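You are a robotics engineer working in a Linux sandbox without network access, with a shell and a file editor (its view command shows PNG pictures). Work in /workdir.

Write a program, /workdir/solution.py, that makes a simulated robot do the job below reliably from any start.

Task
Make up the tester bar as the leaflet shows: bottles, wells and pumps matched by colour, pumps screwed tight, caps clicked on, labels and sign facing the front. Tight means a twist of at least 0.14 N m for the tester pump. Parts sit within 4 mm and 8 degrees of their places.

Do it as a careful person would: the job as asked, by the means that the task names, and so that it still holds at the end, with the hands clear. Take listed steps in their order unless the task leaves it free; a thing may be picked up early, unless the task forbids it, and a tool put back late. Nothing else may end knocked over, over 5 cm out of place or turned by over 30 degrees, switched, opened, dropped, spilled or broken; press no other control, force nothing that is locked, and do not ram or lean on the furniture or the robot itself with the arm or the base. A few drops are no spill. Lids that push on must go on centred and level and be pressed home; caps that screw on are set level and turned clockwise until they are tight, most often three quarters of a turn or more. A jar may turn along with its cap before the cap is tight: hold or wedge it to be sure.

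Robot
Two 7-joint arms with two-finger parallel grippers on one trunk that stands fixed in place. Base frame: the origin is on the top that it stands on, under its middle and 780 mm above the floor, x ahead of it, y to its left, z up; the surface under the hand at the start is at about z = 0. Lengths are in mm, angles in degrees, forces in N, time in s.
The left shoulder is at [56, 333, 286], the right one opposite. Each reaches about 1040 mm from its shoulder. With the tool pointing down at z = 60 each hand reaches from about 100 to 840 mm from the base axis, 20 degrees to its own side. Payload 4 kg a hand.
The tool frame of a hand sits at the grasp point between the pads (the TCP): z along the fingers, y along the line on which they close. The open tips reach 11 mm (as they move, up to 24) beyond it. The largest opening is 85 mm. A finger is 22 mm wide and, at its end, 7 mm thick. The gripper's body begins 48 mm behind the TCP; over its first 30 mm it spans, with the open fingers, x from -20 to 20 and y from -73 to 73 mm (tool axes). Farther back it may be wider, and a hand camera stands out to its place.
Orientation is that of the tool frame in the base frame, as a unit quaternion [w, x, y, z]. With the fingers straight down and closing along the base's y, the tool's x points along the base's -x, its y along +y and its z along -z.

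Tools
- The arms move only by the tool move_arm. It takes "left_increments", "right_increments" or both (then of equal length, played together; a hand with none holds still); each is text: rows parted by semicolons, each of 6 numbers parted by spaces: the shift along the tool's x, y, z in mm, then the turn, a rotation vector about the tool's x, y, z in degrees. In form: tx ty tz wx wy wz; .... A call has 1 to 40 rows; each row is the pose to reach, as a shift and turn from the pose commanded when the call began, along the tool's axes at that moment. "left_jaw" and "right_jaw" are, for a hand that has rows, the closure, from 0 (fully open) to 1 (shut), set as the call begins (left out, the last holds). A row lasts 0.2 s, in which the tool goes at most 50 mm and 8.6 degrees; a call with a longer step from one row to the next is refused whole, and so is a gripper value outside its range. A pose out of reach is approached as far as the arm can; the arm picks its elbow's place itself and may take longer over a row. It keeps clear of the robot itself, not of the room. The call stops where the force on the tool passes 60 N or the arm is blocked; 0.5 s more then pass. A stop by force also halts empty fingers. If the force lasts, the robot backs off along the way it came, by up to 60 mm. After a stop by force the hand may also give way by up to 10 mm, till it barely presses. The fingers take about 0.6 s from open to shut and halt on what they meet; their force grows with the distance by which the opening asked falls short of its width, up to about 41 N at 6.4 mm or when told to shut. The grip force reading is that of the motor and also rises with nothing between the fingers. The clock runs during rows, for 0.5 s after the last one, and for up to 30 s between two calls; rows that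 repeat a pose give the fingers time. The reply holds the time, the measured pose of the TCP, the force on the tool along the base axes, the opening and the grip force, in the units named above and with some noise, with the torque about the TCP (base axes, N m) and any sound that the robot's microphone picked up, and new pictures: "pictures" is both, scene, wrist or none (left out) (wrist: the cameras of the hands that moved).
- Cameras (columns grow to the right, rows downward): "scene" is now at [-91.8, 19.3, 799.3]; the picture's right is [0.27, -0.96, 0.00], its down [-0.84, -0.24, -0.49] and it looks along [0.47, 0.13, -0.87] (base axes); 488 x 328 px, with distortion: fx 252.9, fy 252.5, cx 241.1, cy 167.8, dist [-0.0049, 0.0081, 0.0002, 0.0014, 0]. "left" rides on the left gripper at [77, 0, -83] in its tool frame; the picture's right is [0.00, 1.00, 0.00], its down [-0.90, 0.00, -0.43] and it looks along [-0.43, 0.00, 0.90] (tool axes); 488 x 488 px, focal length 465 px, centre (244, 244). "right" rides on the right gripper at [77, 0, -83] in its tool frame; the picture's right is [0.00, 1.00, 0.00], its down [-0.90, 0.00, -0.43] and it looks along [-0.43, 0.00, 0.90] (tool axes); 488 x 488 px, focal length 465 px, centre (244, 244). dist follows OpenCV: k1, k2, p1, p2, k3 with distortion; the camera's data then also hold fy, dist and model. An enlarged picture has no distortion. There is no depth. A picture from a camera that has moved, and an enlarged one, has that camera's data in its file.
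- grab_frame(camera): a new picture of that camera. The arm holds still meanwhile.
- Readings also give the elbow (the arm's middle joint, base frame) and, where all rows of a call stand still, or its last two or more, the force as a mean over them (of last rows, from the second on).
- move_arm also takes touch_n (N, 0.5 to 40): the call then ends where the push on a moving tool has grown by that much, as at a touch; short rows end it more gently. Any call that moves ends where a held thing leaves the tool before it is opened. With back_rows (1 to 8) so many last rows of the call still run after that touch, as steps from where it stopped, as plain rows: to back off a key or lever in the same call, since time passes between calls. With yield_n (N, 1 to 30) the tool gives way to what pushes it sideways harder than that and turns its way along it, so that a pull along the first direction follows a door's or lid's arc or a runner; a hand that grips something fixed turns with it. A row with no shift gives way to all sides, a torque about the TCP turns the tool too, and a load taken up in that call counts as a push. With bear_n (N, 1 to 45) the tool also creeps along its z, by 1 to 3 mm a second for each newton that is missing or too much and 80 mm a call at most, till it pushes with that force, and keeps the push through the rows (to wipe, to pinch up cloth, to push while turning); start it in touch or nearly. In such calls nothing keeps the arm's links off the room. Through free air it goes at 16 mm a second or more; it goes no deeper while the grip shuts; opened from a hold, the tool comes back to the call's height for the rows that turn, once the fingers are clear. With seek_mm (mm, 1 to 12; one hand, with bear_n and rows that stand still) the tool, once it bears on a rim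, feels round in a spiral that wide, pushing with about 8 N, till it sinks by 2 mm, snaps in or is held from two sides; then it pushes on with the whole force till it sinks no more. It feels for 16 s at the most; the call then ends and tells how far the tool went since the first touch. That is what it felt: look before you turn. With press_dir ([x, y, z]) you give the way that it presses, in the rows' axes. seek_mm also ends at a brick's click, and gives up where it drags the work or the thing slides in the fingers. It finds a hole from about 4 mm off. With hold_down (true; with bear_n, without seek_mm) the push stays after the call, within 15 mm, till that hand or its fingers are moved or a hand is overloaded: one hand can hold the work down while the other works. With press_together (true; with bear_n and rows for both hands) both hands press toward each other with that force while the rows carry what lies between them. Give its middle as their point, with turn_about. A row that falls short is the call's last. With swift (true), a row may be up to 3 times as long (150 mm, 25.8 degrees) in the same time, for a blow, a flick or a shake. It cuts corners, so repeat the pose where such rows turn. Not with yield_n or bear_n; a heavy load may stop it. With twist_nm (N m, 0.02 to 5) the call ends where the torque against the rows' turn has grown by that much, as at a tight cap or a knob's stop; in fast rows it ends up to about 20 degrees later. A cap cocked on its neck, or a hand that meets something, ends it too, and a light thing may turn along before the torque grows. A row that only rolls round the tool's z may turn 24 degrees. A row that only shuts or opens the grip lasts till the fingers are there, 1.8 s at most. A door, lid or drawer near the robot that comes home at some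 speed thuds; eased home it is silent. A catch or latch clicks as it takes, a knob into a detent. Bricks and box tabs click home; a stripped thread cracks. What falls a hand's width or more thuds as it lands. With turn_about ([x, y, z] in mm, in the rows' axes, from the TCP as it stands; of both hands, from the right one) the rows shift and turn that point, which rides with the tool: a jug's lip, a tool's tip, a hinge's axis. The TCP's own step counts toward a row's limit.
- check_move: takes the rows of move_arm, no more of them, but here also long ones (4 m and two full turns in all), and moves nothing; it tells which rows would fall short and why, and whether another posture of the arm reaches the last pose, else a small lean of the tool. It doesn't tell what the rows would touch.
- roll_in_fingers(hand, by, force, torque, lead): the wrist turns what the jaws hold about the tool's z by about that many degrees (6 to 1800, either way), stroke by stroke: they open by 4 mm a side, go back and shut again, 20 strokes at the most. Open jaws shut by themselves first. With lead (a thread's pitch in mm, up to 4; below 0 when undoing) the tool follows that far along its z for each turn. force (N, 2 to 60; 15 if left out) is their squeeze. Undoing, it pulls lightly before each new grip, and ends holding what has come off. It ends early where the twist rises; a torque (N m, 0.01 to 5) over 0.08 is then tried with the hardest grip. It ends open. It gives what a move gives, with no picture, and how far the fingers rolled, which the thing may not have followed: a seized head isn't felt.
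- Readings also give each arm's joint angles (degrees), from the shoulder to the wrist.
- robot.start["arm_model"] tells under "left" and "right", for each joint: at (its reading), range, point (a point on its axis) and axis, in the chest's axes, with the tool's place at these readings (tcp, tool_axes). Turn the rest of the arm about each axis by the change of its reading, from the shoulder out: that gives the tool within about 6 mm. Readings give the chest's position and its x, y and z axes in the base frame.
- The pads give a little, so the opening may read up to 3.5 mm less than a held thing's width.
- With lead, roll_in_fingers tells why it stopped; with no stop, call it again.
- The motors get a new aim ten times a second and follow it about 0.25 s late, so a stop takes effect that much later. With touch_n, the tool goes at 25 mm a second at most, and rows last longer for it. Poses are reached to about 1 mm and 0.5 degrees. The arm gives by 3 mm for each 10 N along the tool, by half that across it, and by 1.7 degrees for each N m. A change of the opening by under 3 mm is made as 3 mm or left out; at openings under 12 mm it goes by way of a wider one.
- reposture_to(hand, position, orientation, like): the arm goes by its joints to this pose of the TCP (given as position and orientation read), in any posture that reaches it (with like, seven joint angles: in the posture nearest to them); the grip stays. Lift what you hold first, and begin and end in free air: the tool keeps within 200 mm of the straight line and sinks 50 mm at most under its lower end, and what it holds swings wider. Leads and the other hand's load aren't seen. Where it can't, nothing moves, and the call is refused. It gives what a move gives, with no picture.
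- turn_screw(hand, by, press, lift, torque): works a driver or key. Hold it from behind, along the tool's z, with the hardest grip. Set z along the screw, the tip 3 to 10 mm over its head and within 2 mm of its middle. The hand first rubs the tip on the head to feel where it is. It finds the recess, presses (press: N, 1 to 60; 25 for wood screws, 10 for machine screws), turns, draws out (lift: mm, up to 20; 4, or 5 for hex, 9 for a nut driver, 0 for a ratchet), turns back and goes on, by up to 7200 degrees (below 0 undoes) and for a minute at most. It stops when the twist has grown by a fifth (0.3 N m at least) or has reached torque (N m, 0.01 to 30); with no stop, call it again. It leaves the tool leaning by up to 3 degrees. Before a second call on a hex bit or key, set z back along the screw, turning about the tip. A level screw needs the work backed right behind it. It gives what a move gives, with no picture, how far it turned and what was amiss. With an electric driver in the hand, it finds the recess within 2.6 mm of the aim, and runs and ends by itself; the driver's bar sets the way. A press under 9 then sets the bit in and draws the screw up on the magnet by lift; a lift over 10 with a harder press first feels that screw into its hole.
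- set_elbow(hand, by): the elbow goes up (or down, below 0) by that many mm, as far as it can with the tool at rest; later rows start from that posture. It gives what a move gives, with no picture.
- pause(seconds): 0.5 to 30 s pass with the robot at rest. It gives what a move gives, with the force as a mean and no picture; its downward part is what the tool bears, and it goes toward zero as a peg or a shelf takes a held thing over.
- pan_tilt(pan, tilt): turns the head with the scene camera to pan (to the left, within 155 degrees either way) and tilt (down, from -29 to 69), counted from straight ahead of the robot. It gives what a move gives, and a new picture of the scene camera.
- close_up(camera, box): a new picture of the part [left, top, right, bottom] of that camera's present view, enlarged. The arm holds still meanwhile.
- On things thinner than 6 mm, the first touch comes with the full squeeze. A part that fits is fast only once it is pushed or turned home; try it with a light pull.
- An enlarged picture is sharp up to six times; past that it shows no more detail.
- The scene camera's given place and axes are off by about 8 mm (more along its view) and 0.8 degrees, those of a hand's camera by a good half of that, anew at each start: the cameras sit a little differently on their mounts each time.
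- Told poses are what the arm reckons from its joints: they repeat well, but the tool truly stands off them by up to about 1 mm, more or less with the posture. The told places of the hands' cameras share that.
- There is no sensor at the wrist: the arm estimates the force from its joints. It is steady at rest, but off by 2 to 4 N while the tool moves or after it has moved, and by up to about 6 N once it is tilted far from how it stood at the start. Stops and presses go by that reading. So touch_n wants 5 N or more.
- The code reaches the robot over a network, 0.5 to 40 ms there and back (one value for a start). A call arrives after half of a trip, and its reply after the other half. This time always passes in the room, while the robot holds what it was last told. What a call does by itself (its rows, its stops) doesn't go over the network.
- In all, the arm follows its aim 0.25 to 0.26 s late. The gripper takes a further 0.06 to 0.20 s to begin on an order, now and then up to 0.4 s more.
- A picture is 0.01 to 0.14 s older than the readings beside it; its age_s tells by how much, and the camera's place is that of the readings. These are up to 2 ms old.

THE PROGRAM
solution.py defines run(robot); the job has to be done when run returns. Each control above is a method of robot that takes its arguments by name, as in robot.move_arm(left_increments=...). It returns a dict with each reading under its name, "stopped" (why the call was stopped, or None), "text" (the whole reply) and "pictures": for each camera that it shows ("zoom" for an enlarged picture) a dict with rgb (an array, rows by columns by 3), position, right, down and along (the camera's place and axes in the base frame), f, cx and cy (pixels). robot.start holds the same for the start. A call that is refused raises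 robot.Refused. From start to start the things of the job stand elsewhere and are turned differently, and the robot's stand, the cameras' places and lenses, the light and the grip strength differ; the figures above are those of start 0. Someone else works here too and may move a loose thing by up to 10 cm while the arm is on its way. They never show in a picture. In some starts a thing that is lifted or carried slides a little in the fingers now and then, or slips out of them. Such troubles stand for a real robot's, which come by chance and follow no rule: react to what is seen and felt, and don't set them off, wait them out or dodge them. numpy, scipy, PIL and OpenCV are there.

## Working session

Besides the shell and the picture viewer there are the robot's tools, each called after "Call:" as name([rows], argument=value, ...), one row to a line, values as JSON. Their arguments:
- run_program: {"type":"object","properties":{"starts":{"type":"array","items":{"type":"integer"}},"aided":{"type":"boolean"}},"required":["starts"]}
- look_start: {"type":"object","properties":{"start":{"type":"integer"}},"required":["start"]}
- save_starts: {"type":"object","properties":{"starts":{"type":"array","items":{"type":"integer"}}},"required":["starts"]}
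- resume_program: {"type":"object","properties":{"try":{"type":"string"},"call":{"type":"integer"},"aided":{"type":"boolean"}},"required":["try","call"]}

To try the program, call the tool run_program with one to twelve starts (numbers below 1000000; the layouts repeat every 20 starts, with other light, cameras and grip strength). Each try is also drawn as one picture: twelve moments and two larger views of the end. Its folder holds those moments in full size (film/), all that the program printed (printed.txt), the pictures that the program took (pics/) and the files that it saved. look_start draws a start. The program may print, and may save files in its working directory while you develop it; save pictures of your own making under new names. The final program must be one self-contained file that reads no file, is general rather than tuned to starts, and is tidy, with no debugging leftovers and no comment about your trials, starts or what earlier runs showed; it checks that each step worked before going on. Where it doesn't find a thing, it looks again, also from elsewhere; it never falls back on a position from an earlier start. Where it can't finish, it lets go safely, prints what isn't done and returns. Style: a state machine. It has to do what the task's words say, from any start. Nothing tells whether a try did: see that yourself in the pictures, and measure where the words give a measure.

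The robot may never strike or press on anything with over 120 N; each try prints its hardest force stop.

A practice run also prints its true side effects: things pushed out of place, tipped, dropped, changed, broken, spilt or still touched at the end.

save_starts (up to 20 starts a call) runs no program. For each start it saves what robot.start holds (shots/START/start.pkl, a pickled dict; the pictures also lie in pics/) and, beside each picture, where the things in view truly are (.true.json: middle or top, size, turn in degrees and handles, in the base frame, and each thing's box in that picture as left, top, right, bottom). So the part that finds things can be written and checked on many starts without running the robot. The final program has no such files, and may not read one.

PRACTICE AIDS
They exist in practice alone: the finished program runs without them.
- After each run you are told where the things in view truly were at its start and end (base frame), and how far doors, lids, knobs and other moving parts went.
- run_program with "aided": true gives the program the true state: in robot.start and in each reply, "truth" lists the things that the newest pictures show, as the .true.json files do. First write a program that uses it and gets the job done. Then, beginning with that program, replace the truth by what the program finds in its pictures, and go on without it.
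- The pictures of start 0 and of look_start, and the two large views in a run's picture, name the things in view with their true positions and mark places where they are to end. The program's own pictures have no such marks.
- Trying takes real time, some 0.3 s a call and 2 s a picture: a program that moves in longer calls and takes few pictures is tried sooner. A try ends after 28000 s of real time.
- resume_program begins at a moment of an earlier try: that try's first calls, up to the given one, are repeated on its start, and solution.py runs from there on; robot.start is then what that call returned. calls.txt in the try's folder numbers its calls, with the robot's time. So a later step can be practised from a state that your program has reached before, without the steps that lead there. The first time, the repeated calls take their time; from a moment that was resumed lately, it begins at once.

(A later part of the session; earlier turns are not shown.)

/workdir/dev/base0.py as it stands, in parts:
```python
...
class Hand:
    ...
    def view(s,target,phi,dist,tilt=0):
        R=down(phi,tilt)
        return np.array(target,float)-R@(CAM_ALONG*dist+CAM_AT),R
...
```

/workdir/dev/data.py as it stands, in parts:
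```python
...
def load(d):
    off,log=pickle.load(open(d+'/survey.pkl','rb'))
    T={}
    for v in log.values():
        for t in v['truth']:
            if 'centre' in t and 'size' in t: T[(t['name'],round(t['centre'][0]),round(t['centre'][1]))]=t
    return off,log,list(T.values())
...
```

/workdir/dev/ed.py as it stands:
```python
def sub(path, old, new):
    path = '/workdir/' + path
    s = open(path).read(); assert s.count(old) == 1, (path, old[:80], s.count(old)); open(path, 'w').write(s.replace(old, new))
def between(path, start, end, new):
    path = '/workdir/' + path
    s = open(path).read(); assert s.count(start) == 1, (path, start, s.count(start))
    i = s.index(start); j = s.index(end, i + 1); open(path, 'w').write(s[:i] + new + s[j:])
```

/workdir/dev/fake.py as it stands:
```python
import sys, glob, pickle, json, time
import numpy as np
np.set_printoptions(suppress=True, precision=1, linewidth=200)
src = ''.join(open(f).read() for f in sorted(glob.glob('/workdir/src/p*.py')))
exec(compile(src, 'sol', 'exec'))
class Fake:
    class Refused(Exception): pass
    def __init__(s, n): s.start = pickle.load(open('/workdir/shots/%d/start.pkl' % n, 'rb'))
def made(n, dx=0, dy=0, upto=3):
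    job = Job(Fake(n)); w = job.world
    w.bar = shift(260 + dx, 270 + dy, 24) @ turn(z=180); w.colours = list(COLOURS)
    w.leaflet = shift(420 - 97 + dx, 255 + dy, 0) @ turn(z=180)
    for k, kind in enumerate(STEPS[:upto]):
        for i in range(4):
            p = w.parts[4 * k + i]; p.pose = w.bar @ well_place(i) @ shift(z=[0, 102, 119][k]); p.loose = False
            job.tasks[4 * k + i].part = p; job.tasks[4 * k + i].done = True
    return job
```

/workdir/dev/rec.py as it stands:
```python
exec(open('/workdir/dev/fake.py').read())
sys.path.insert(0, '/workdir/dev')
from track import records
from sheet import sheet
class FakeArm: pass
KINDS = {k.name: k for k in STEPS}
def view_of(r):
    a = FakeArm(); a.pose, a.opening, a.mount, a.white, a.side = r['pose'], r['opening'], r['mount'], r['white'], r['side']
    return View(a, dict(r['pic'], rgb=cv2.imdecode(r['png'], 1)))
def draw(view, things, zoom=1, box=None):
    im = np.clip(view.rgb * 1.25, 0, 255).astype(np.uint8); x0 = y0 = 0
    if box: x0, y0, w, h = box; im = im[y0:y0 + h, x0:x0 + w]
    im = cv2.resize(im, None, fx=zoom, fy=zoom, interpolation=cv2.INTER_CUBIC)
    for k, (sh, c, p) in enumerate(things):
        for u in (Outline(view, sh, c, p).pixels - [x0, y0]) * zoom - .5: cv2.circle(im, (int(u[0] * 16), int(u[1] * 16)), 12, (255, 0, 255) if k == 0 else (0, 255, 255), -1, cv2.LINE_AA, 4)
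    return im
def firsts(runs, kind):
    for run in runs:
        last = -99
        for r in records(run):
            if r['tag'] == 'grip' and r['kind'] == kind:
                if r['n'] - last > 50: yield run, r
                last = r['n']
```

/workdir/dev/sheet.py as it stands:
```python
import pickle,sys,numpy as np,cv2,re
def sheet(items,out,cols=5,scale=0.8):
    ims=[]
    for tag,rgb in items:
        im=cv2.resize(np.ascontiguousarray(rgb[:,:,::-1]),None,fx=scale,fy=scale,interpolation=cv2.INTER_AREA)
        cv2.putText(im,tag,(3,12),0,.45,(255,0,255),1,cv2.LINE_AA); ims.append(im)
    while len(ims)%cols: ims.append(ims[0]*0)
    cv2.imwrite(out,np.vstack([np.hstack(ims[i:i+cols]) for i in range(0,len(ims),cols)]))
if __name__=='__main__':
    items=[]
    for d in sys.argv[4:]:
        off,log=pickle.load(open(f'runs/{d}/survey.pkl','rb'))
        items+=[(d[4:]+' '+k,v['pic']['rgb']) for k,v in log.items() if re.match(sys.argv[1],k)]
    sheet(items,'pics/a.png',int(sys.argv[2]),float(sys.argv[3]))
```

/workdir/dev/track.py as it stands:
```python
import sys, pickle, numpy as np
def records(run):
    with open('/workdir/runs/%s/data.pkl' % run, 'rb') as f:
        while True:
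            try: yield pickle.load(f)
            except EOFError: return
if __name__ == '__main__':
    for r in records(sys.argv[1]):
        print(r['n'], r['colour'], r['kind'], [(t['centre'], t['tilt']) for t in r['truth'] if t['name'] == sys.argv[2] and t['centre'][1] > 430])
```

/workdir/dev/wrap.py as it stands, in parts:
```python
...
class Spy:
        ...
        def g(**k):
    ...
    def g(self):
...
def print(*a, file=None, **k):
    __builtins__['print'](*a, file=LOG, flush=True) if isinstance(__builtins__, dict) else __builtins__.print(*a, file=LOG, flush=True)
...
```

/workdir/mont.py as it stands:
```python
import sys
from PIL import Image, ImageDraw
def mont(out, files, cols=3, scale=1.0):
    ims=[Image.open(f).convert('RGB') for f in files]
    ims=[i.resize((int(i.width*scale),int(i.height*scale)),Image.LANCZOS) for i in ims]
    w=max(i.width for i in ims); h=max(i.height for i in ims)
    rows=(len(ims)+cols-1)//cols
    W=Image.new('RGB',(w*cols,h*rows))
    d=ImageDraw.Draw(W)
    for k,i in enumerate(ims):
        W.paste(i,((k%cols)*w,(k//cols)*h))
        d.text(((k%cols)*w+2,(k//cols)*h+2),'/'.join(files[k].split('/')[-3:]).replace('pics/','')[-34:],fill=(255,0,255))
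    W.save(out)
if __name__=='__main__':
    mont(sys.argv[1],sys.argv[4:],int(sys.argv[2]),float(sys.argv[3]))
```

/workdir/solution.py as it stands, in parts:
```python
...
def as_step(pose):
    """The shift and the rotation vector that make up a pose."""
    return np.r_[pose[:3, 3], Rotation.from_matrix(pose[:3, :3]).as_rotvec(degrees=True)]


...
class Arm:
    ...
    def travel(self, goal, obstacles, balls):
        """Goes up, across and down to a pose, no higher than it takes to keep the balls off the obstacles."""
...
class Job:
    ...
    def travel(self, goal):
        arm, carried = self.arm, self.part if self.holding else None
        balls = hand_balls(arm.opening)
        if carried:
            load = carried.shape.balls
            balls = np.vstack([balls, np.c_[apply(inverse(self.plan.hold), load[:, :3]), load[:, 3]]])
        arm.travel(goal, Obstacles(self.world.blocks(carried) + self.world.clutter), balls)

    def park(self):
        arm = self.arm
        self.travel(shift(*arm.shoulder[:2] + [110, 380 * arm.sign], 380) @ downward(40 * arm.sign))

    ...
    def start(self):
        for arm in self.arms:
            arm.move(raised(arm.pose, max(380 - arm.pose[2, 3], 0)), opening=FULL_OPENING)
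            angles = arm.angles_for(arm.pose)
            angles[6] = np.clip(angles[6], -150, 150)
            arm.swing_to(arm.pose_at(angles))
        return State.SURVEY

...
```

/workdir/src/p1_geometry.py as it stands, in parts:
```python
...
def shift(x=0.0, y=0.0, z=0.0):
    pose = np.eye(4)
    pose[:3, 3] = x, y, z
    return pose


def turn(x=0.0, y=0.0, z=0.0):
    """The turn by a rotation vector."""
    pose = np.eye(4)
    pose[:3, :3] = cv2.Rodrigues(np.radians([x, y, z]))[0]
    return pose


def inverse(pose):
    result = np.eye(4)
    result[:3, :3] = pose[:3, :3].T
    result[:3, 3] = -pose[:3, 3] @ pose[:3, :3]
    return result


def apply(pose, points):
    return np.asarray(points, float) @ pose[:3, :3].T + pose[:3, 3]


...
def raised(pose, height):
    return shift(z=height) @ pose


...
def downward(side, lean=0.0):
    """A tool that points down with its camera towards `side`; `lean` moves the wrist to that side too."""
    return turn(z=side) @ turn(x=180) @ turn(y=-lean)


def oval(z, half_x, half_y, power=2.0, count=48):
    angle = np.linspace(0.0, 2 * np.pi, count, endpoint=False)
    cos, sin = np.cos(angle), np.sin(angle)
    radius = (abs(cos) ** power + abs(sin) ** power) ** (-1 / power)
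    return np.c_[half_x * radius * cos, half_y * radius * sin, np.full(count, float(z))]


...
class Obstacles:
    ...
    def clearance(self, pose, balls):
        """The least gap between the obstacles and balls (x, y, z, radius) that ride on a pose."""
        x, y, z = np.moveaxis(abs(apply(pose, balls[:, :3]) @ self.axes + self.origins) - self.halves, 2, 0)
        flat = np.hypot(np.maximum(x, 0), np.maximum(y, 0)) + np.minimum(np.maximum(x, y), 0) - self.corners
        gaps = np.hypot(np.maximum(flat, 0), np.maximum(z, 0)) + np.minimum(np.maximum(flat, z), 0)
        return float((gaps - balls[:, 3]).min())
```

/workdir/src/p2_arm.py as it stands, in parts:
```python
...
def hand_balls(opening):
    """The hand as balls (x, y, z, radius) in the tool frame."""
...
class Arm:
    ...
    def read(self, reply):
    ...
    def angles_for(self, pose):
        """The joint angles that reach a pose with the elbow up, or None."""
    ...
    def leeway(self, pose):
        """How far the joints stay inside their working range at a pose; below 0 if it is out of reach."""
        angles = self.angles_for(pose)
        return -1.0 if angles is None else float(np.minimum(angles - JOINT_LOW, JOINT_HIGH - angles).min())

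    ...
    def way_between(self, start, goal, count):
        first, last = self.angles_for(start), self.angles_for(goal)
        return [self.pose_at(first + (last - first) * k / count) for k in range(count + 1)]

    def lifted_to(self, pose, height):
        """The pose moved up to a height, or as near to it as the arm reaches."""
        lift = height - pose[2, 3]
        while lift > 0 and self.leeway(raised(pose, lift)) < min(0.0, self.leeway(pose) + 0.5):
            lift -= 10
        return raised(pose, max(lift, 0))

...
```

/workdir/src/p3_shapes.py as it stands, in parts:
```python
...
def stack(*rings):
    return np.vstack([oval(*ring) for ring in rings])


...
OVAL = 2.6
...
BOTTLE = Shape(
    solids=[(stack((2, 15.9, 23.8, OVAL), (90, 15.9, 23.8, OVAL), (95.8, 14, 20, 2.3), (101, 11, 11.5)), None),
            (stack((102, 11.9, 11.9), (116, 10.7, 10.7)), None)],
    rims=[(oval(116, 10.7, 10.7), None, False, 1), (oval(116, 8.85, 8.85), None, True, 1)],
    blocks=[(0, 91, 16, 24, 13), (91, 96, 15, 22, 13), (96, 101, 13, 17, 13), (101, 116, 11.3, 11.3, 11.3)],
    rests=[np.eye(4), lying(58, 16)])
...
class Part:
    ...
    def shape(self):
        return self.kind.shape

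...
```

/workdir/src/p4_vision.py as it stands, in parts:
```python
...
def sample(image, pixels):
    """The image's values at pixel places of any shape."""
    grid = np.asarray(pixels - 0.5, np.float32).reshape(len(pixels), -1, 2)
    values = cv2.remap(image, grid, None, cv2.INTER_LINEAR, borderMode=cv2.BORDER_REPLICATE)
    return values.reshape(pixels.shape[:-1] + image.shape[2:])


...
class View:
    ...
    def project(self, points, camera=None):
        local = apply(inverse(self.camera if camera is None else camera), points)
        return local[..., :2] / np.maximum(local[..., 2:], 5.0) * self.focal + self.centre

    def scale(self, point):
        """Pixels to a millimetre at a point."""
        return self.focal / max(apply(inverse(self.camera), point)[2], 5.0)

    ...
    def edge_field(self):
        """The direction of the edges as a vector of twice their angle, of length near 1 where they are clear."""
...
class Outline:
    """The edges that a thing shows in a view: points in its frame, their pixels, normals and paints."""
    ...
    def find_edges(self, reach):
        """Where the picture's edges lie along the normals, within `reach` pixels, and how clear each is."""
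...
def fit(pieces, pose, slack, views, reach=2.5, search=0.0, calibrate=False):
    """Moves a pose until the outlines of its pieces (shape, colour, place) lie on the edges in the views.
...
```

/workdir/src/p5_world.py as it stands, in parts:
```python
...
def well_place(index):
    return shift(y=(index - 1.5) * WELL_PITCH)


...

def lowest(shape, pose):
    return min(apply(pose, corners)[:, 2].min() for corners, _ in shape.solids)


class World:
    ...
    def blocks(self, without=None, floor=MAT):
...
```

View /tmp/g1.png

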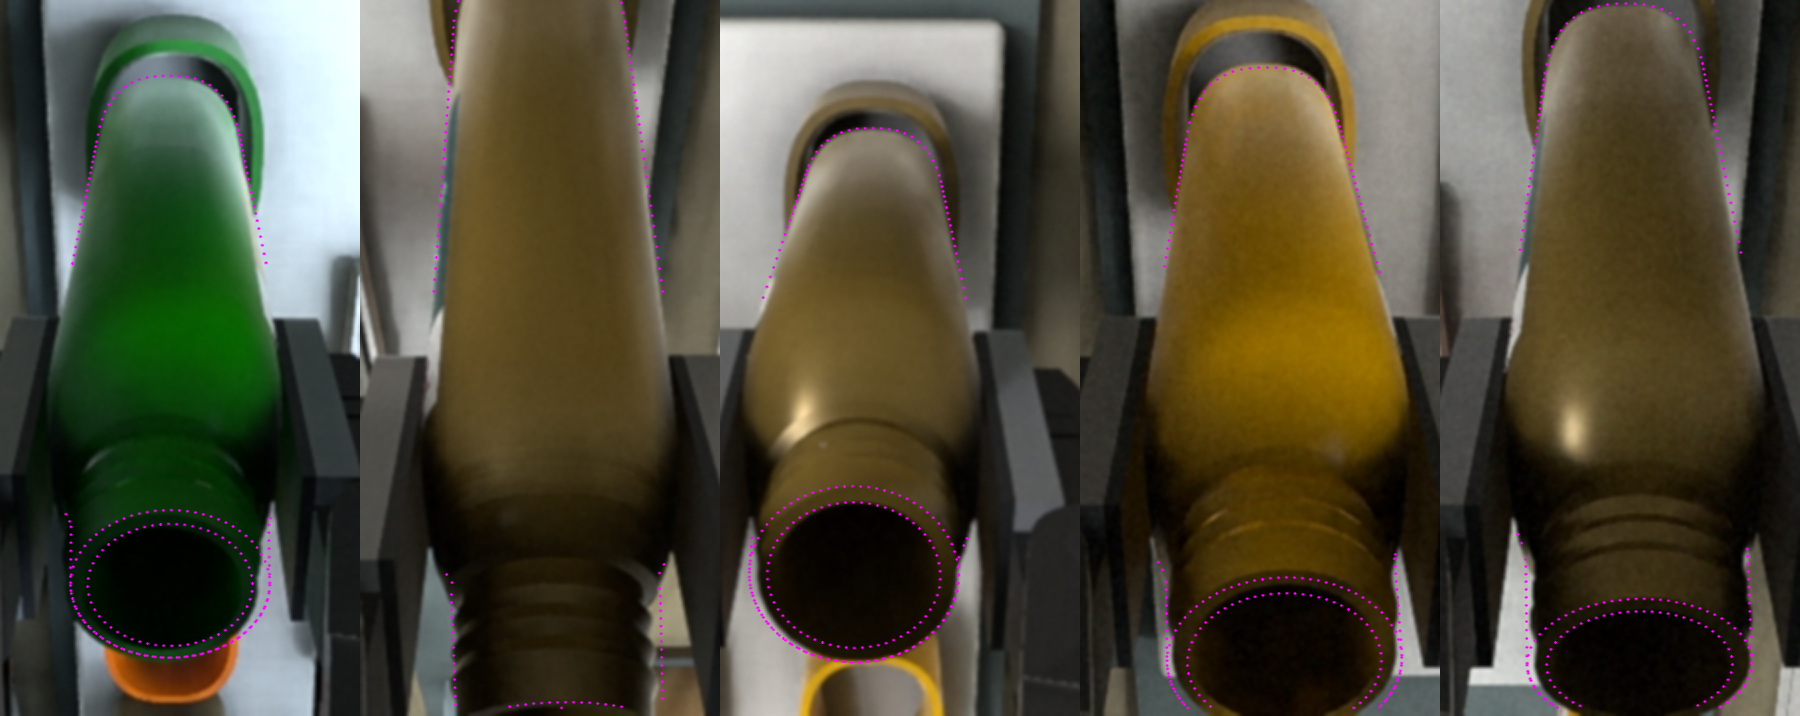

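```bash
cd /workdir && cat > dev/g2.py <<'EOF'
exec(open('/workdir/dev/rec.py').read())
RUNS = ['014_start1', '014_start3', '014_start8', '014_start11']
rows = []
for run, r in firsts(RUNS, 'bottle'):
    v = view_of(r); v.hidden = v.fingers * 0
    pads = v.tool @ shift(z=14)
    pose = fit([(BOTTLE, r['colour'], np.eye(4))], r['expected'], (pads, (0.3, 0.4, 0.3, 0.2, 0.2, 1.5)), [v], 1.2)
    o = Outline(v, BOTTLE, r['colour'], pose, 2.0)
    e, c = o.find_edges(6.0)
    miss = ((e - o.pixels) * o.normals).sum(1) / np.array([v.scale(p) for p in apply(pose, o.points)])
    rad = np.hypot(*o.points[:, :2].T); z = o.points[:, 2]; side = abs(o.normals[:, 0]) > 0.8; ok = c > 0.6
    def m(sel): sel = sel & ok; return np.median(miss[sel]) if sel.sum() > 4 else np.nan
    rows.append([m((z < 3) & ~side)] + [m(side & (z > a) & (z < b)) for a, b in ((3, 30), (30, 60), (60, 90), (103, 109), (109, 115.5))]
                + [m((z > 115.9) & (rad > 10) & side), m((z > 115.9) & (rad > 10) & ~side), m((z > 115.9) & (rad < 10) & side), m((z > 115.9) & (rad < 10) & ~side)])
np.set_printoptions(precision=2)
print('foot  side3-30 30-60 60-90 neck103 109  rimside rimcross holeside holecross'); print(np.array(rows)); print(np.nanmedian(rows, 0))
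EOF
python3 dev/g2.py 2>/dev/null
```

```text
foot  side3-30 30-60 60-90 neck103 109  rimside rimcross holeside holecross
[[ 1.63  0.26 -0.52  0.25  0.56  0.1   0.23 -0.15  0.04  0.07]
 [-0.24  0.85 -0.29 -0.79  0.04 -0.15 -0.13 -0.06  0.29  0.01]
 [ 0.04  0.71 -0.73 -0.78 -0.16 -0.17 -0.17  0.07   nan -0.1 ]
 [-0.15 -0.27 -0.63 -0.04  0.09 -0.1   0.05 -0.15 -0.19  0.01]
 [-0.13 -0.37 -0.44 -0.36 -0.69 -0.65   nan -0.12   nan   nan]
 [-0.05  0.14 -0.17 -0.08   nan -0.01 -0.36 -0.12  0.27 -0.04]
 [ 0.07  0.18 -0.26 -0.38   nan -0.27 -0.26 -0.17  0.03 -0.11]
 [-0.26 -0.21 -0.17 -0.41   nan -0.12 -0.36 -0.1   0.19 -0.01]
 [ 0.24 -0.2  -0.43 -0.45 -0.22 -0.13 -0.37  0.01  0.45 -0.11]
 [-0.18  0.21 -0.41 -0.26 -0.53 -0.36 -0.12 -0.08 -0.05 -0.02]
 [ 0.17 -0.41  0.29 -0.5    nan -0.17 -0.35 -0.14  0.12  0.02]
 [-0.21  0.8  -0.34 -0.19 -0.45 -0.2  -0.28 -0.09  0.23  0.01]]
[-0.09  0.16 -0.37 -0.37 -0.19 -0.16 -0.26 -0.11  0.16 -0.01]
```

```bash
cd /workdir && python3 - <<'EOF'
exec(open('dev/ed.py').read())
sub('src/p3_shapes.py', "(90, 15.9, 23.8, OVAL), (95.8, 14, 20, 2.3), (101, 11, 11.5)), None),\n            (stack((102, 11.9, 11.9), (116, 10.7, 10.7)), None)],\n    rims=[(oval(116, 10.7, 10.7), None, False, 1), (oval(116, 8.85, 8.85), None, True, 1)],",
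    "(90, 15.6, 23.7, OVAL), (95.8, 13.8, 20, 2.3), (101, 11, 11.5)), None),\n            (stack((102, 11.7, 11.7), (116, 10.5, 10.5)), None)],\n    rims=[(oval(116, 10.5, 10.5), None, False, 1), (oval(116, 8.8, 8.8), None, True, 1)],")
sub('src/p5_world.py', "def lowest(shape, pose):", '''def held_pose(view, part, expected):
    """Where a view shows a part in the fingers, between which it can slide and tip: (pose, whether it has slid).

    Only edges that run across the picture tell this; the part's sides are where the pads are.
    """
    pads = view.tool @ shift(z=14)
    local = inverse(pads) @ expected
    outline = Outline(view, part.shape, part.paint, expected, spacing=2.0)
    across = abs(outline.normals[:, 1]) > 0.5
    points, normals = apply(local, outline.points[across]), outline.normals[across]
    groups = np.digitize(outline.points[across, 2], (10, 40)) * 2 + (normals[:, 1] > 0)
    weights = 1 / np.sqrt(np.bincount(groups)[groups])
    doubled = np.c_[normals[:, 0] ** 2 - normals[:, 1] ** 2, 2 * normals[:, 0] * normals[:, 1]][:, None]
    camera, field = inverse(pads) @ view.camera, view.edge_field()

    def worth(slides):
        x, z, tip = slides.T
        cos, sin = np.cos(np.radians(tip)), np.sin(np.radians(tip))
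        px, py, pz = points.T[..., None]
        pixels = view.project(np.dstack([cos * px + sin * pz + x, py + 0 * x, cos * pz - sin * px + z]), camera)
        edge, *within = ((sample(field, pixels - normals[:, None] * depth) * doubled).sum(2) for depth in (0, 4, 7, 10))
        return weights @ (edge - 0.5 * np.max(within, 0)) / weights.sum()

    def best(spreads):
        slides = np.mgrid[-2:2:21j, -2:2:21j, -2:2:15j].reshape(3, -1).T * spreads
        for share in (0.1, 0.04, None):
            values = worth(slides) - 0.02 * ((slides / spreads) ** 2).sum(1)
            slides = slides[np.argsort(-values)[:40]]
            if share:
                slides = (slides[:, None] + np.mgrid[-1:2, -1:2, -1:2].reshape(3, -1).T * spreads * share).reshape(-1, 3)
        return values.max(), slides[0]

    (steady, little), (slid, much) = best(np.array([0.7, 0.7, 0.4])), best(np.array([4.0, 5.0, 5.0]))
    x, z, tip = much if slid > steady + 0.1 else little
    return pads @ shift(x, 0, z) @ turn(y=tip) @ local, slid > steady + 0.1, steady, slid, much


def lowest(shape, pose):''')
EOF
cat > dev/g3.py <<'EOF'
exec(open('/workdir/dev/rec.py').read())
RUNS = sys.argv[2:] or ['014_start1', '014_start3', '014_start8', '014_start11']
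rng = np.random.default_rng(0)
np.set_printoptions(precision=1)
for kind in sys.argv[1].split(','):
    for run, r in firsts(RUNS, kind):
        v = view_of(r); part = Part(KINDS[kind], r['colour']); pads = v.tool @ shift(z=14); t = time.time()
        pose, flag, a, b, much = held_pose(v, part, r['expected'])
        out = '%s %s %-6s %d %.2f %.2f %s |' % (run[9:], r['n'], r['colour'], flag, a, b, much)
        for k in range(4):
            d = rng.uniform(-1, 1, 3) * [4, 7, 6]
            e = pads @ shift(d[0], 0, d[1]) @ turn(y=d[2]) @ inverse(pads) @ r['expected']
            p2, f2, a2, b2, _ = held_pose(v, part, e)
            foot = [0, 0, part.shape.blocks[0][0]]
            err = (apply(p2, foot) - apply(r['expected'], foot)) @ r['expected'][:3, :3]
            out += ' %d(%.1f,%.1f)' % (f2, np.hypot(*err[:2]), err[2])
        print(out)
EOF
python3 dev/g3.py bottle,pump,cap,sign
```

```text
1 119 brown  1 0.20 0.37 [-3.4  3.   3.6] | 1(1.6,-1.2) 0(1.8,-3.4) 1(1.2,-2.9) 1(1.6,-1.3)
1 354 green  0 0.30 0.36 [0.4 2.  3.4] | 1(6.1,2.2) 1(4.6,-5.0) 1(4.9,-2.3) 0(0.8,-2.7)
3 117 green  0 0.24 0.32 [-4.4  6.2  2.1] | 1(1.2,-6.1) 1(5.0,-2.6) 1(1.2,-4.3) 1(0.9,-4.0)
3 301 green  1 0.10 0.25 [ 5.  -4.   0.7] | 1(4.9,-3.7) 1(3.7,-5.5) 1(6.1,4.3) 0(6.0,3.8)
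8 114 brown  0 0.72 0.73 [ 1.  -1.5 -0.9] | 1(12.8,-2.9) 1(0.5,-0.6) 1(3.4,4.0) 1(0.3,1.6)
8 309 brown  0 0.42 0.43 [-0.8  1.   0. ] | 1(0.8,-0.9) 1(0.8,-1.1) 1(0.8,-1.4) 1(0.7,-1.5)
8 512 brown  0 0.38 0.38 [-0.4  0.7  0.2] | 1(0.3,-3.0) 0(9.1,-1.8) 0(7.3,1.4) 1(0.1,-0.6)
8 706 brown  0 0.42 0.43 [-0.6  0.5 -0.2] | 1(0.9,-1.2) 1(0.6,-0.6) 1(0.9,-0.5) 1(0.8,-1.1)
11 113 yellow 0 0.47 0.50 [-0.2  1.3  0.2] | 1(0.1,-1.9) 1(0.2,-1.1) 1(0.2,-0.8) 1(0.2,-2.4)
11 185 brown  0 0.44 0.46 [-1.2  1.3  0.3] | 0(1.7,-2.4) 1(1.3,-1.7) 0(9.3,0.1) 1(1.3,-1.7)
11 361 brown  0 0.36 0.37 [-0.6  0.7  0.2] | 1(0.1,-0.8) 1(0.1,-0.4) 1(0.1,-0.2) 0(0.3,-1.5)
11 532 brown  0 0.40 0.42 [-0.8  1.   0.2] | 1(0.6,-0.8) 1(0.8,-1.1) 1(0.4,-0.6) 1(0.7,-0.7)
1 442 green  0 0.36 0.41 [-1.8  5.   3.4] | 1(1.6,-1.5) 1(4.2,-4.7) 1(2.5,-1.3) 1(3.7,-4.7)
1 538 orange 0 0.50 0.53 [-1.   1.5  0.7] | 1(2.7,-2.8) 1(0.1,-1.6) 1(3.8,-3.5) 1(2.6,-2.8)
1 632 brown  0 0.56 0.60 [-1.2  1.   0.5] | 1(1.7,-0.4) 1(1.5,-0.2) 1(0.4,-1.4) 1(0.0,-1.3)
3 457 green  1 0.51 0.62 [-0.8  2.8 -0.5] | 1(2.2,-1.8) 1(3.4,-1.9) 1(1.8,-3.0) 1(1.5,-2.7)
3 545 orange 0 0.58 0.63 [0.  2.  0.2] | 1(0.9,-1.5) 1(1.0,-1.6) 1(0.4,-0.6) 1(1.0,-1.6)
3 655 brown  0 0.62 0.70 [-2.4  2.   0.2] | 1(1.4,-2.0) 1(2.1,-1.6) 1(3.5,-1.1) 1(2.4,-1.9)
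3 749 yellow 0 0.66 0.72 [-1.4  1.8 -0.3] | 1(1.4,-1.6) 1(2.6,-1.9) 1(1.5,-1.7) 1(2.7,-1.5)
8 758 brown  0 0.39 0.48 [-1.2  0.7 -1.4] | 1(3.3,-0.5) 1(2.3,-2.2) 1(3.1,-1.6) 1(3.2,-0.9)
11 641 brown  0 0.64 0.66 [-0.8  0.8 -0.3] | 1(0.1,-1.3) 1(0.6,-0.9) 1(1.7,-0.7) 1(1.3,-0.8)
11 730 orange 0 0.62 0.67 [-0.4  1.7  0.5] | 1(0.3,-1.4) 1(0.5,-1.1) 1(0.9,-1.6) 1(0.5,-1.5)
11 830 yellow 0 0.63 0.64 [0.2 0.8 0.3] | 1(0.5,-1.5) 1(1.3,-0.2) 1(0.4,-0.5) 1(1.9,-1.3)
1 758 blue   0 0.29 0.34 [-2.4  1.3  1.1] | 1(2.0,-1.8) 1(1.7,-0.6) 1(1.8,-1.1) 1(1.7,-0.7)
1 890 blue   0 0.76 0.78 [-0.2  0.  -1.9] | 1(0.7,-0.3) 1(0.6,-0.5) 0(0.8,-0.8) 1(0.4,-0.2)
3 871 blue   0 0.52 0.55 [-0.6 -0.5 -0.9] | 1(0.2,2.9) 1(1.1,-0.2) 1(2.9,-4.1) 1(0.7,1.5)
8 947 blue   0 0.64 0.65 [-1.2  0.5  2.6] | 1(0.3,-0.3) 1(0.3,-0.2) 1(0.2,-0.6) 1(0.4,0.3)
11 953 blue   0 0.42 0.50 [-1.6  2.3  1.4] | 1(3.0,0.1) 1(2.2,1.5) 1(2.1,1.3) 1(0.1,1.7)
11 1022 blue   1 0.62 0.78 [-1.6  2.  -1.2] | 1(3.4,0.3) 1(2.8,0.2) 1(3.3,0.2) 1(3.3,0.2)
11 1081 blue   1 0.60 0.72 [-1.6  3.8  3.2] | 1(3.3,-5.0) 1(3.2,-4.7) 1(2.0,-4.2) 1(2.7,1.0)
1 990 red    1 0.69 0.94 [ 3.  -0.7 -2.9] | 0(1.2,-1.3) 1(2.1,6.0) 1(1.5,6.7) 1(0.7,0.1)Traceback (most recent call last):
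  File "/workdir/dev/g3.py", line 8, in <module>
    pose, flag, a, b, much = held_pose(v, part, r['expected'])
                             ~~~~~~~~~^^^^^^^^^^^^^^^^^^^^^^^^
  File "sol", line 854, in held_pose
  File "sol", line 848, in best
  File "sol", line 842, in worth
  File "sol", line 842, in <genexpr>
  File "sol", line 444, in sample
ValueError: cannot reshape array of size 0 into shape (0,newaxis,2)
```

```bash
cd /workdir && python3 - <<'EOF'
exec(open('dev/ed.py').read())
between('src/p5_world.py', "def held_pose(", "def lowest(", "")
EOF
grep -A3 "#845 repo" runs/014_start8/log.txt | cut -c1-420; sed -n '836,850p' runs/014_start8/calls.txt | tr '\n' ';'; cat > dev/p3.py <<'EOF'
exec(open('/workdir/dev/rec.py').read())
r = [r for r in records('014_start8') if r['n'] == 817][0]
job = made(8, -50, 0, upto=0); w = job.world; arm = job.arms[0]
w.leaflet = shift(375-97, 251.5, 0) @ turn(z=180)
w.parts[0].pose = w.bar @ well_place(0); w.parts[4].pose = w.parts[0].pose @ shift(z=107)
tool = raised(r['pose'], -34 + 60); print(tool, arm.angles_for(tool), arm.leeway(tool))
goal = shift(*arm.shoulder[:2] + [110, 380 * arm.sign], 380) @ downward(40 * arm.sign)
O = Obstacles(w.blocks()); balls = hand_balls(39)
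for h in 380 + np.arange(0, 100, 25):
    a, b = arm.lifted_to(tool, h), arm.lifted_to(goal, h)
    way = arm.way_between(a, b, 30); g = np.array([O.clearance(p, balls) for p in way])
    print(h, g.min(), g[0], g[-1], arm.angles_for(a), [p[:3,3].round().tolist() for p in way[::5]])
EOF
python3 dev/p3.py; ls runs/014_start8/film
```

```text
   #845 reposture_to STOP stopped (right hand): the force on the tool passed its limit at 74 N ( 
TROUBLE #845 screw the right arm was stopped on its way (stopped (right hand): the force on the tool passed its limit at 74 N (the readings are from after the stop); the commanded pose is now the measured one)
screw: the right arm was stopped on its way (stopped (right hand): the force on the tool passed its limit at 74 N (the readings are from after the stop); the commanded pose is now the measured one)
#845 t=1067 cpu=29 RECOVER 
836 1054.7 s move_arm;837 1056.8 s move_arm;838 1058.4 s move_arm;839 1059.3 s move_arm;840 1060.4 s move_arm;841 1061.2 s move_arm;842 1061.2 s grab_frame;843 1062.7 s move_arm;844 1065.3 s reposture_to;845 1067.1 s reposture_to;846 1068.6 s move_arm;847 1070.5 s move_arm;848 1073.5 s reposture_to;849 1076.3 s reposture_to;850 1077.4 s move_arm;[[  0.2   1.    0.  210.3]
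 [  0.9  -0.2   0.3 382.7]
 [  0.3   0.   -1.  220.4]
 [  0.    0.    0.    1. ]] [77.8 52.   0.  42.9  0.6 69.4 -2.3] 26.94256662607816
380 33.3008346790907 33.3008346790907 289.45711672773035 [77.8 54.6  0.  19.2  0.6 90.5 -2.1] [[210.0, 383.0, 320.0], [475.0, 216.0, 342.0], [625.0, -36.0, 360.0], [642.0, -308.0, 373.0], [541.0, -536.0, 381.0], [366.0, -676.0, 383.0], [170.0, -710.0, 380.0]]
405 33.30083467909063 33.30083467909063 289.4571167277306 [77.8 55.2  0.  16.8  0.6 92.2 -2.1] [[210.0, 383.0, 325.0], [474.0, 216.0, 350.0], [624.0, -37.0, 372.0], [641.0, -308.0, 388.0], [541.0, -536.0, 400.0], [365.0, -675.0, 405.0], [170.0, -710.0, 405.0]]
430 33.3008346790907 33.3008346790907 289.45711672773047 [77.8 54.6  0.  19.2  0.6 90.5 -2.1] [[210.0, 383.0, 320.0], [474.0, 214.0, 350.0], [622.0, -38.0, 376.0], [639.0, -308.0, 397.0], [539.0, -535.0, 413.0], [364.0, -674.0, 424.0], [170.0, -710.0, 430.0]]
455 33.30083467909063 33.30083467909063 289.4571167277307 [77.8 55.2  0.  16.8  0.6 92.2 -2.1] [[210.0, 383.0, 325.0], [473.0, 214.0, 358.0], [622.0, -38.0, 387.0], [639.0, -308.0, 412.0], [539.0, -535.0, 431.0], [364.0, -674.0, 446.0], [170.0, -710.0, 455.0]]
00_0s.png
01_45s.png
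02_94s.png
03_151s.png
04_209s.png
05_320s.png
06_441s.png
07_671s.png
08_785s.png
09_917s.png
10_1133s.png
11_1315s.png
```

```bash
cd /workdir && sed -n '1036,1046p' runs/014_start3/calls.txt | tr '\n' ';'; python3 - <<'EOF'
import json,glob
fs=sorted(glob.glob('/workdir/runs/014_start3/pics/*_left.json'),key=lambda f:int(f.split('/')[-1].split('_')[0]))
print(json.load(open(fs[5])).keys())
for f in fs:
    j=json.load(open(f)); p=j['position']
    if p[1]<0 and p[2]<230: print(f.split('/')[-1],p)
EOF
```

```text
1036 1489.5 s grab_frame;1037 1494.6 s reposture_to;1038 1499.5 s reposture_to;1039 1501.0 s move_arm;1040 1502.7 s move_arm;1041 1503.5 s move_arm;1042 1503.5 s grab_frame;1043 1504.3 s move_arm;1044 1508.4 s move_arm;1045 1510.1 s move_arm;1046 1511.8 s move_arm;dict_keys(['position', 'right', 'down', 'along', 'f', 'cx', 'cy', 'age_s'])
889_left.json [206.7, -271.7, 215.3]
894_left.json [349.2, -27.0, 215.2]
899_left.json [323.6, -76.4, 215.3]
916_left.json [253.3, -306.9, 187.4]
965_left.json [363.9, -210.5, 177.7]
1006_left.json [139.1, -204.4, 184.3]
1017_left.json [141.4, -9.6, 143.2]
1051_left.json [217.8, -9.4, 209.0]
1105_left.json [275.0, -154.3, 208.9]
1149_left.json [223.4, -87.1, 167.6]
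1152_left.json [224.6, -82.8, 166.8]
```

```bash
cd /workdir && python3 mont.py /tmp/m3.png 3 1 runs/014_start3/pics/1105_left.png runs/014_start3/pics/1149_left.png runs/014_start3/pics/1152_left.png; ls runs/014_start3/pics | sort -n | tail -32 | grep png | tr '\n' ' '
```

```text
1045_left.png 1051_left.png 1064_left.png 1092_left.png 1099_left.png 1105_left.png 1120_left.png 1124_left.png 1128_left.png 1134_left.png 1149_left.png 1152_left.png 1169_left.png 1181_right.png 1195_right.png 1208_right.png 
```

View /tmp/m3.png

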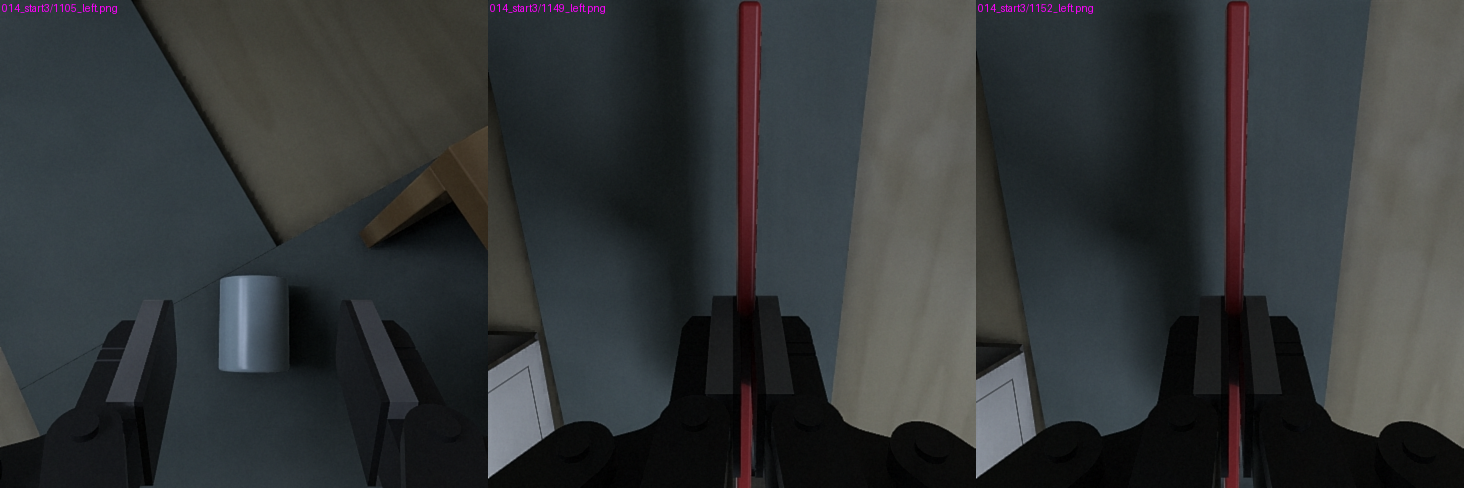

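```bash
cd /workdir && cat > dev/ex8.py <<'EOF'

def run(robot):
    job = Job(robot); job.start()
    job.world.bar = shift(260, 270, 24) @ turn(z=180)
    def probe(arm, poses, tag):
        origin = inverse(arm.pose)
        rows = '; '.join(' '.join('%.2f' % v for v in as_step(origin @ p)) for p in poses)
        r = robot.check_move(**{arm.side + '_increments': rows})
        print(tag, {k: v for k, v in r.items() if not k.startswith(('left', 'right', 'chest', 'head', 'clock', 'text', 'pictures'))}, r['text'][:420])
    R, L = job.arms
    job.arm = R; job.park(); job.arm = L
    print(R.angles)
    for tag, side, lean, a, b in (('L base lean', 60, -37, (330, -60, 100), (200, -285, 100)), ('L base vert', 0, 0, (300, -300, 200), (100, -320, 200)),
                                  ('L mast lean', 0, -45, (350, -10, 100), (100, -10, 100)), ('L mast vert', 0, 0, (250, 0, 120), (0, 0, 120))):
        job.travel(shift(a[0], a[1], 260) @ downward(side, lean))
        poses = [shift(*(np.array(a) + (np.array(b) - a) * k / 25)) @ downward(side, lean) for k in range(26)]
        probe(L, poses, tag)
    r = robot.pan_tilt(pan=0, tilt=69)
    job.travel(shift(350, 0, 400) @ downward(0, 40)); robot.grab_frame(camera='left')
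    job.travel(shift(350, -120, 330) @ downward(35, 50)); robot.grab_frame(camera='left')
EOF
cat src/p*.py dev/ex8.py > solution.py
```

```text
(no output)
```

Call:
run_program(starts=[0], aided=true)

```text
start 0: the program crashed; ended at 48 s after 33 calls; force stops 0; side effects: none; picture: runs/015_start0/film.png
truly, at the start (base frame, mm): tester bottle middle [335.0, 615.0, 66.0], turned -82.0 degrees; tester bottle middle [413.0, 610.0, 66.0], turned -104.0 degrees; tester bottle middle [340.0, 525.0, 66.0], turned -70.0 degrees; tester bottle middle [415.0, 522.0, 66.0], turned -96.0 degrees; tester sign middle [245.0, 575.0, 29.0], turned -90.0 degrees; tester pump middle [440.0, -171.0, 79.0], turned -90.0 degrees; dust cap middle [217.0, -168.0, 25.0], turned 180.0 degrees; tester pump middle [370.0, -171.0, 79.0], turned -90.0 degrees; dust cap middle [217.0, -240.0, 25.0], turned 180.0 degrees; tester pump middle [440.0, -241.0, 79.0], turned -90.0 degrees; dust cap middle [281.0, -168.0, 25.0], turned 180.0 degrees; tester pump middle [370.0, -241.0, 79.0], turned -90.0 degrees; dust cap middle [281.0, -240.0, 25.0], turned 180.0 degrees; flip lid middle [655.0, 65.0, 265.0], turned to -0.0 degrees (shut 0.0, open 165.0); flip lid middle [655.0, -107.0, 270.0], turned to -0.0 degrees (shut 0.0, open 165.0); conditioner bottle middle [581.0, 158.0, 161.0], turned -89.0 degrees
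truly, at the end (base frame, mm): tester bottle middle [335.0, 615.0, 66.0], turned -82.0 degrees; tester bottle middle [413.0, 610.0, 66.0], turned -104.0 degrees; tester bottle middle [340.0, 525.0, 66.0], turned -70.0 degrees; tester bottle middle [415.0, 522.0, 66.0], turned -96.0 degrees; tester sign middle [245.0, 575.0, 29.0], turned -90.0 degrees; tester pump middle [440.0, -171.0, 79.0], turned -90.0 degrees; dust cap middle [217.0, -168.0, 25.0], turned 180.0 degrees; tester pump middle [370.0, -171.0, 79.0], turned -90.0 degrees; dust cap middle [217.0, -240.0, 25.0], turned 180.0 degrees; tester pump middle [440.0, -241.0, 79.0], turned -90.0 degrees; dust cap middle [281.0, -168.0, 25.0], turned 180.0 degrees; tester pump middle [370.0, -241.0, 79.0], turned -90.0 degrees; dust cap middle [281.0, -240.0, 25.0], turned 180.0 degrees; flip lid middle [655.0, 65.0, 265.0], turned to -0.0 degrees (shut 0.0, open 165.0); conditioner bottle middle [581.0, 158.0, 161.0], turned -89.0 degrees; flip lid middle [655.0, -181.0, 270.0], turned to -0.0 degrees (shut 0.0, open 165.0)
truly, parts that move: flip lid turns from 0 (shut) to 165 (open) degrees: -0 at the start, -0 to -0 on the way, -0 at the end; flip lid turns from 0 (shut) to 165 (open) degrees: -0 at the start, -0 to -0 on the way, -0 at the end; flip lid turns from 0 (shut) to 165 (open) degrees: -0 at the start, -0 to -0 on the way, -0 at the end; price checker switch slides from 0 (shut) to 14 (open) mm: 0 at the start, 0 to 0 on the way, 0 at the end; ticket printer switch slides from 0 (shut) to 14 (open) mm: 0 at the start, 0 to 0 on the way, 0 at the end; print key slides from 0 (shut) to 4 (open) mm: -0 at the start, -0 to -0 on the way, -0 at the end; flip lid turns from 0 (shut) to 165 (open)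 degrees: -0 at the start, -0 to -0 on the way, -0 at the end
 'yaw': 180.0, 'tilt': 0, 'foot_top_z': [8.0, 42.0]}, {'name': 'tester pump', 'centre': [370.0, -171.0, 79.0], 'size': [30.0, 30.0, 131.0], 'yaw': -90.0, 'tilt': 0, 'foot_top_z': [13.0, 144.0]}, {'name': 'dust cap', 'centre': [217.0, -240.0, 25.0], 'size': [26.0, 26.0, 34.0], 'yaw': 180.0, 'tilt': 0, 'foot_top_z': [8.0, 42.0]}, {'name': 'tester pump', 'centre': [440.0, -241.0, 79.0], 'size': [30.0, 30.0, 131.0], 'yaw': -90.0, 'tilt': 0, 'foot_top_z': [13.0, 144.0]}, {'name': 'dust cap', 'centre': [281.0, -168.0, 25.0], 'size': [26.0, 26.0, 34.0], 'yaw': 180.0, 'tilt': 0, 'foot_top_z': [8.0, 42.0]}, {'name': 'tester pump', 'centre': [370.0, -241.0, 79.0], 'size': [30.0, 30.0, 131.0], 'yaw': -90.0, 'tilt': 0, 'foot_top_z': [13.0, 144.0]}, {'name': 'dust cap', 'centre': [281.0, -240.0, 25.0], 'size': [26.0, 26.0, 34.0], 'yaw': 180.0, 'tilt': 0, 'foot_top_z': [8.0, 42.0]}, {'name': 'kit board', 'centre': [345.0, 200.0, 49.0], 'size': [956.0, 320.0, 98.0], 'yaw': -90.0, 'tilt': 0, 'foot_top_z': [0.0, 98.0]}, {'name': 'leaflet', 'centre': [422.0, 240.0, 133.0], 'size': [420.0, 193.0, 265.0], 'yaw': -89.0, 'tilt': 0, 'foot_top_z': [0.0, 265.0]}, {'name': 'tester bar', 'centre': [243.0, 270.0, 29.0], 'size': [320.0, 100.0, 42.0], 'yaw': -90.0, 'tilt': 0, 'foot_top_z': [8.0, 50.0]}]} left hand would fall short: row 22, 23, 24, 25, 26 (row 22: the arm would meet the robot's body; short by 7.0 mm and 0.0 degrees; no clear posture reaches the last pose from here; it does with the tool turned by [-21.0, 21.0, 0.0] degrees about the base axes)
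Traceback (most recent call last):
  File "solution.py", line 1687, in run
    job.travel(shift(350, 0, 400) @ downward(0, 40)); robot.grab_frame(camera='left')
    ~~~~~~~~~~^^^^^^^^^^^^^^^^^^^^^^^^^^^^^^^^^^^^^^
  File "solution.py", line 1200, in travel
    arm.travel(goal, Obstacles(self.world.blocks(carried) + self.world.clutter), balls)
    ~~~~~~~~~~^^^^^^^^^^^^^^^^^^^^^^^^^^^^^^^^^^^^^^^^^^^^^^^^^^^^^^^^^^^^^^^^^^^^^^^^^
  File "solution.py", line 272, in travel
    self.go(part_way)
    ~~~~~~~^^^^^^^^^^
  File "solution.py", line 211, in go
    raise Trouble('the %s arm fell short of its aim (%s)' % (self.side, stopped or 'out of reach'))
<run_path>.Trouble: the left arm fell short of its aim (out of reach)
```

```bash
cd /workdir && python3 - <<'EOF'
import re
for l in open('runs/015_start0/printed.txt'):
    if l.startswith('L '): print(l[:12], re.sub(r"'truth': \[.*\]\}", '', l)[12:520].strip())
    elif l.startswith('['): print(l[:100])
EOF
cat runs/015_start0/calls.txt | tail -14 | tr '\n' ';'
```

```text
[-71.7  11.1  -2.5  80.6   0.1  88.4 -34.5]

L base lean  {'stopped': None,  left hand would fall short: row 16, 17, 18, 19, 20, 21, 22, 23, 24, 25, 26 (row 16: the arm would meet the other arm; short by 12.0 mm and 0.0 degrees; no clear posture reaches the last pose from here; it does with the tool turned by [-26.0, 15.0, 0.0] degrees about the base axes)
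L base vert  {'stopped': None,  left hand would fall short: row 17, 18, 19, 20, 21, 22, 23, 24, 25, 26 (row 17: the arm would meet the other arm; short by 9.0 mm and 0.0 degrees; no clear posture reaches the last pose from here)
L mast lean  {'stopped': None,  left hand would fall short: row 14, 15, 16, 17, 18, 19, 20, 21, 22, 23, 24, 25, 26 (row 14: the arm would meet the robot's body; short by 5.0 mm and 0.0 degrees; no clear posture reaches the last pose from here; it does with the tool turned by [21.0, 0.0, 21.0] degrees about the base axes)
L mast vert  {'stopped': None,  left hand would fall short: row 22, 23, 24, 25, 26 (row 22: the arm would meet the robot's body; short by 7.0 mm and 0.0 degrees; no clear posture reaches the last pose from here; it does with the tool turned by [-21.0, 21.0, 0.0] degrees about the base axes)
19 32.0 s reposture_to;20 34.2 s reposture_to;21 35.1 s move_arm;22 35.1 s check_move;23 37.4 s reposture_to;24 39.5 s reposture_to;25 40.5 s move_arm;26 40.5 s check_move;27 41.7 s pan_tilt;28 43.3 s move_arm;29 44.2 s move_arm;30 45.1 s move_arm;31 46.3 s move_arm;32 47.9 s move_arm;
```

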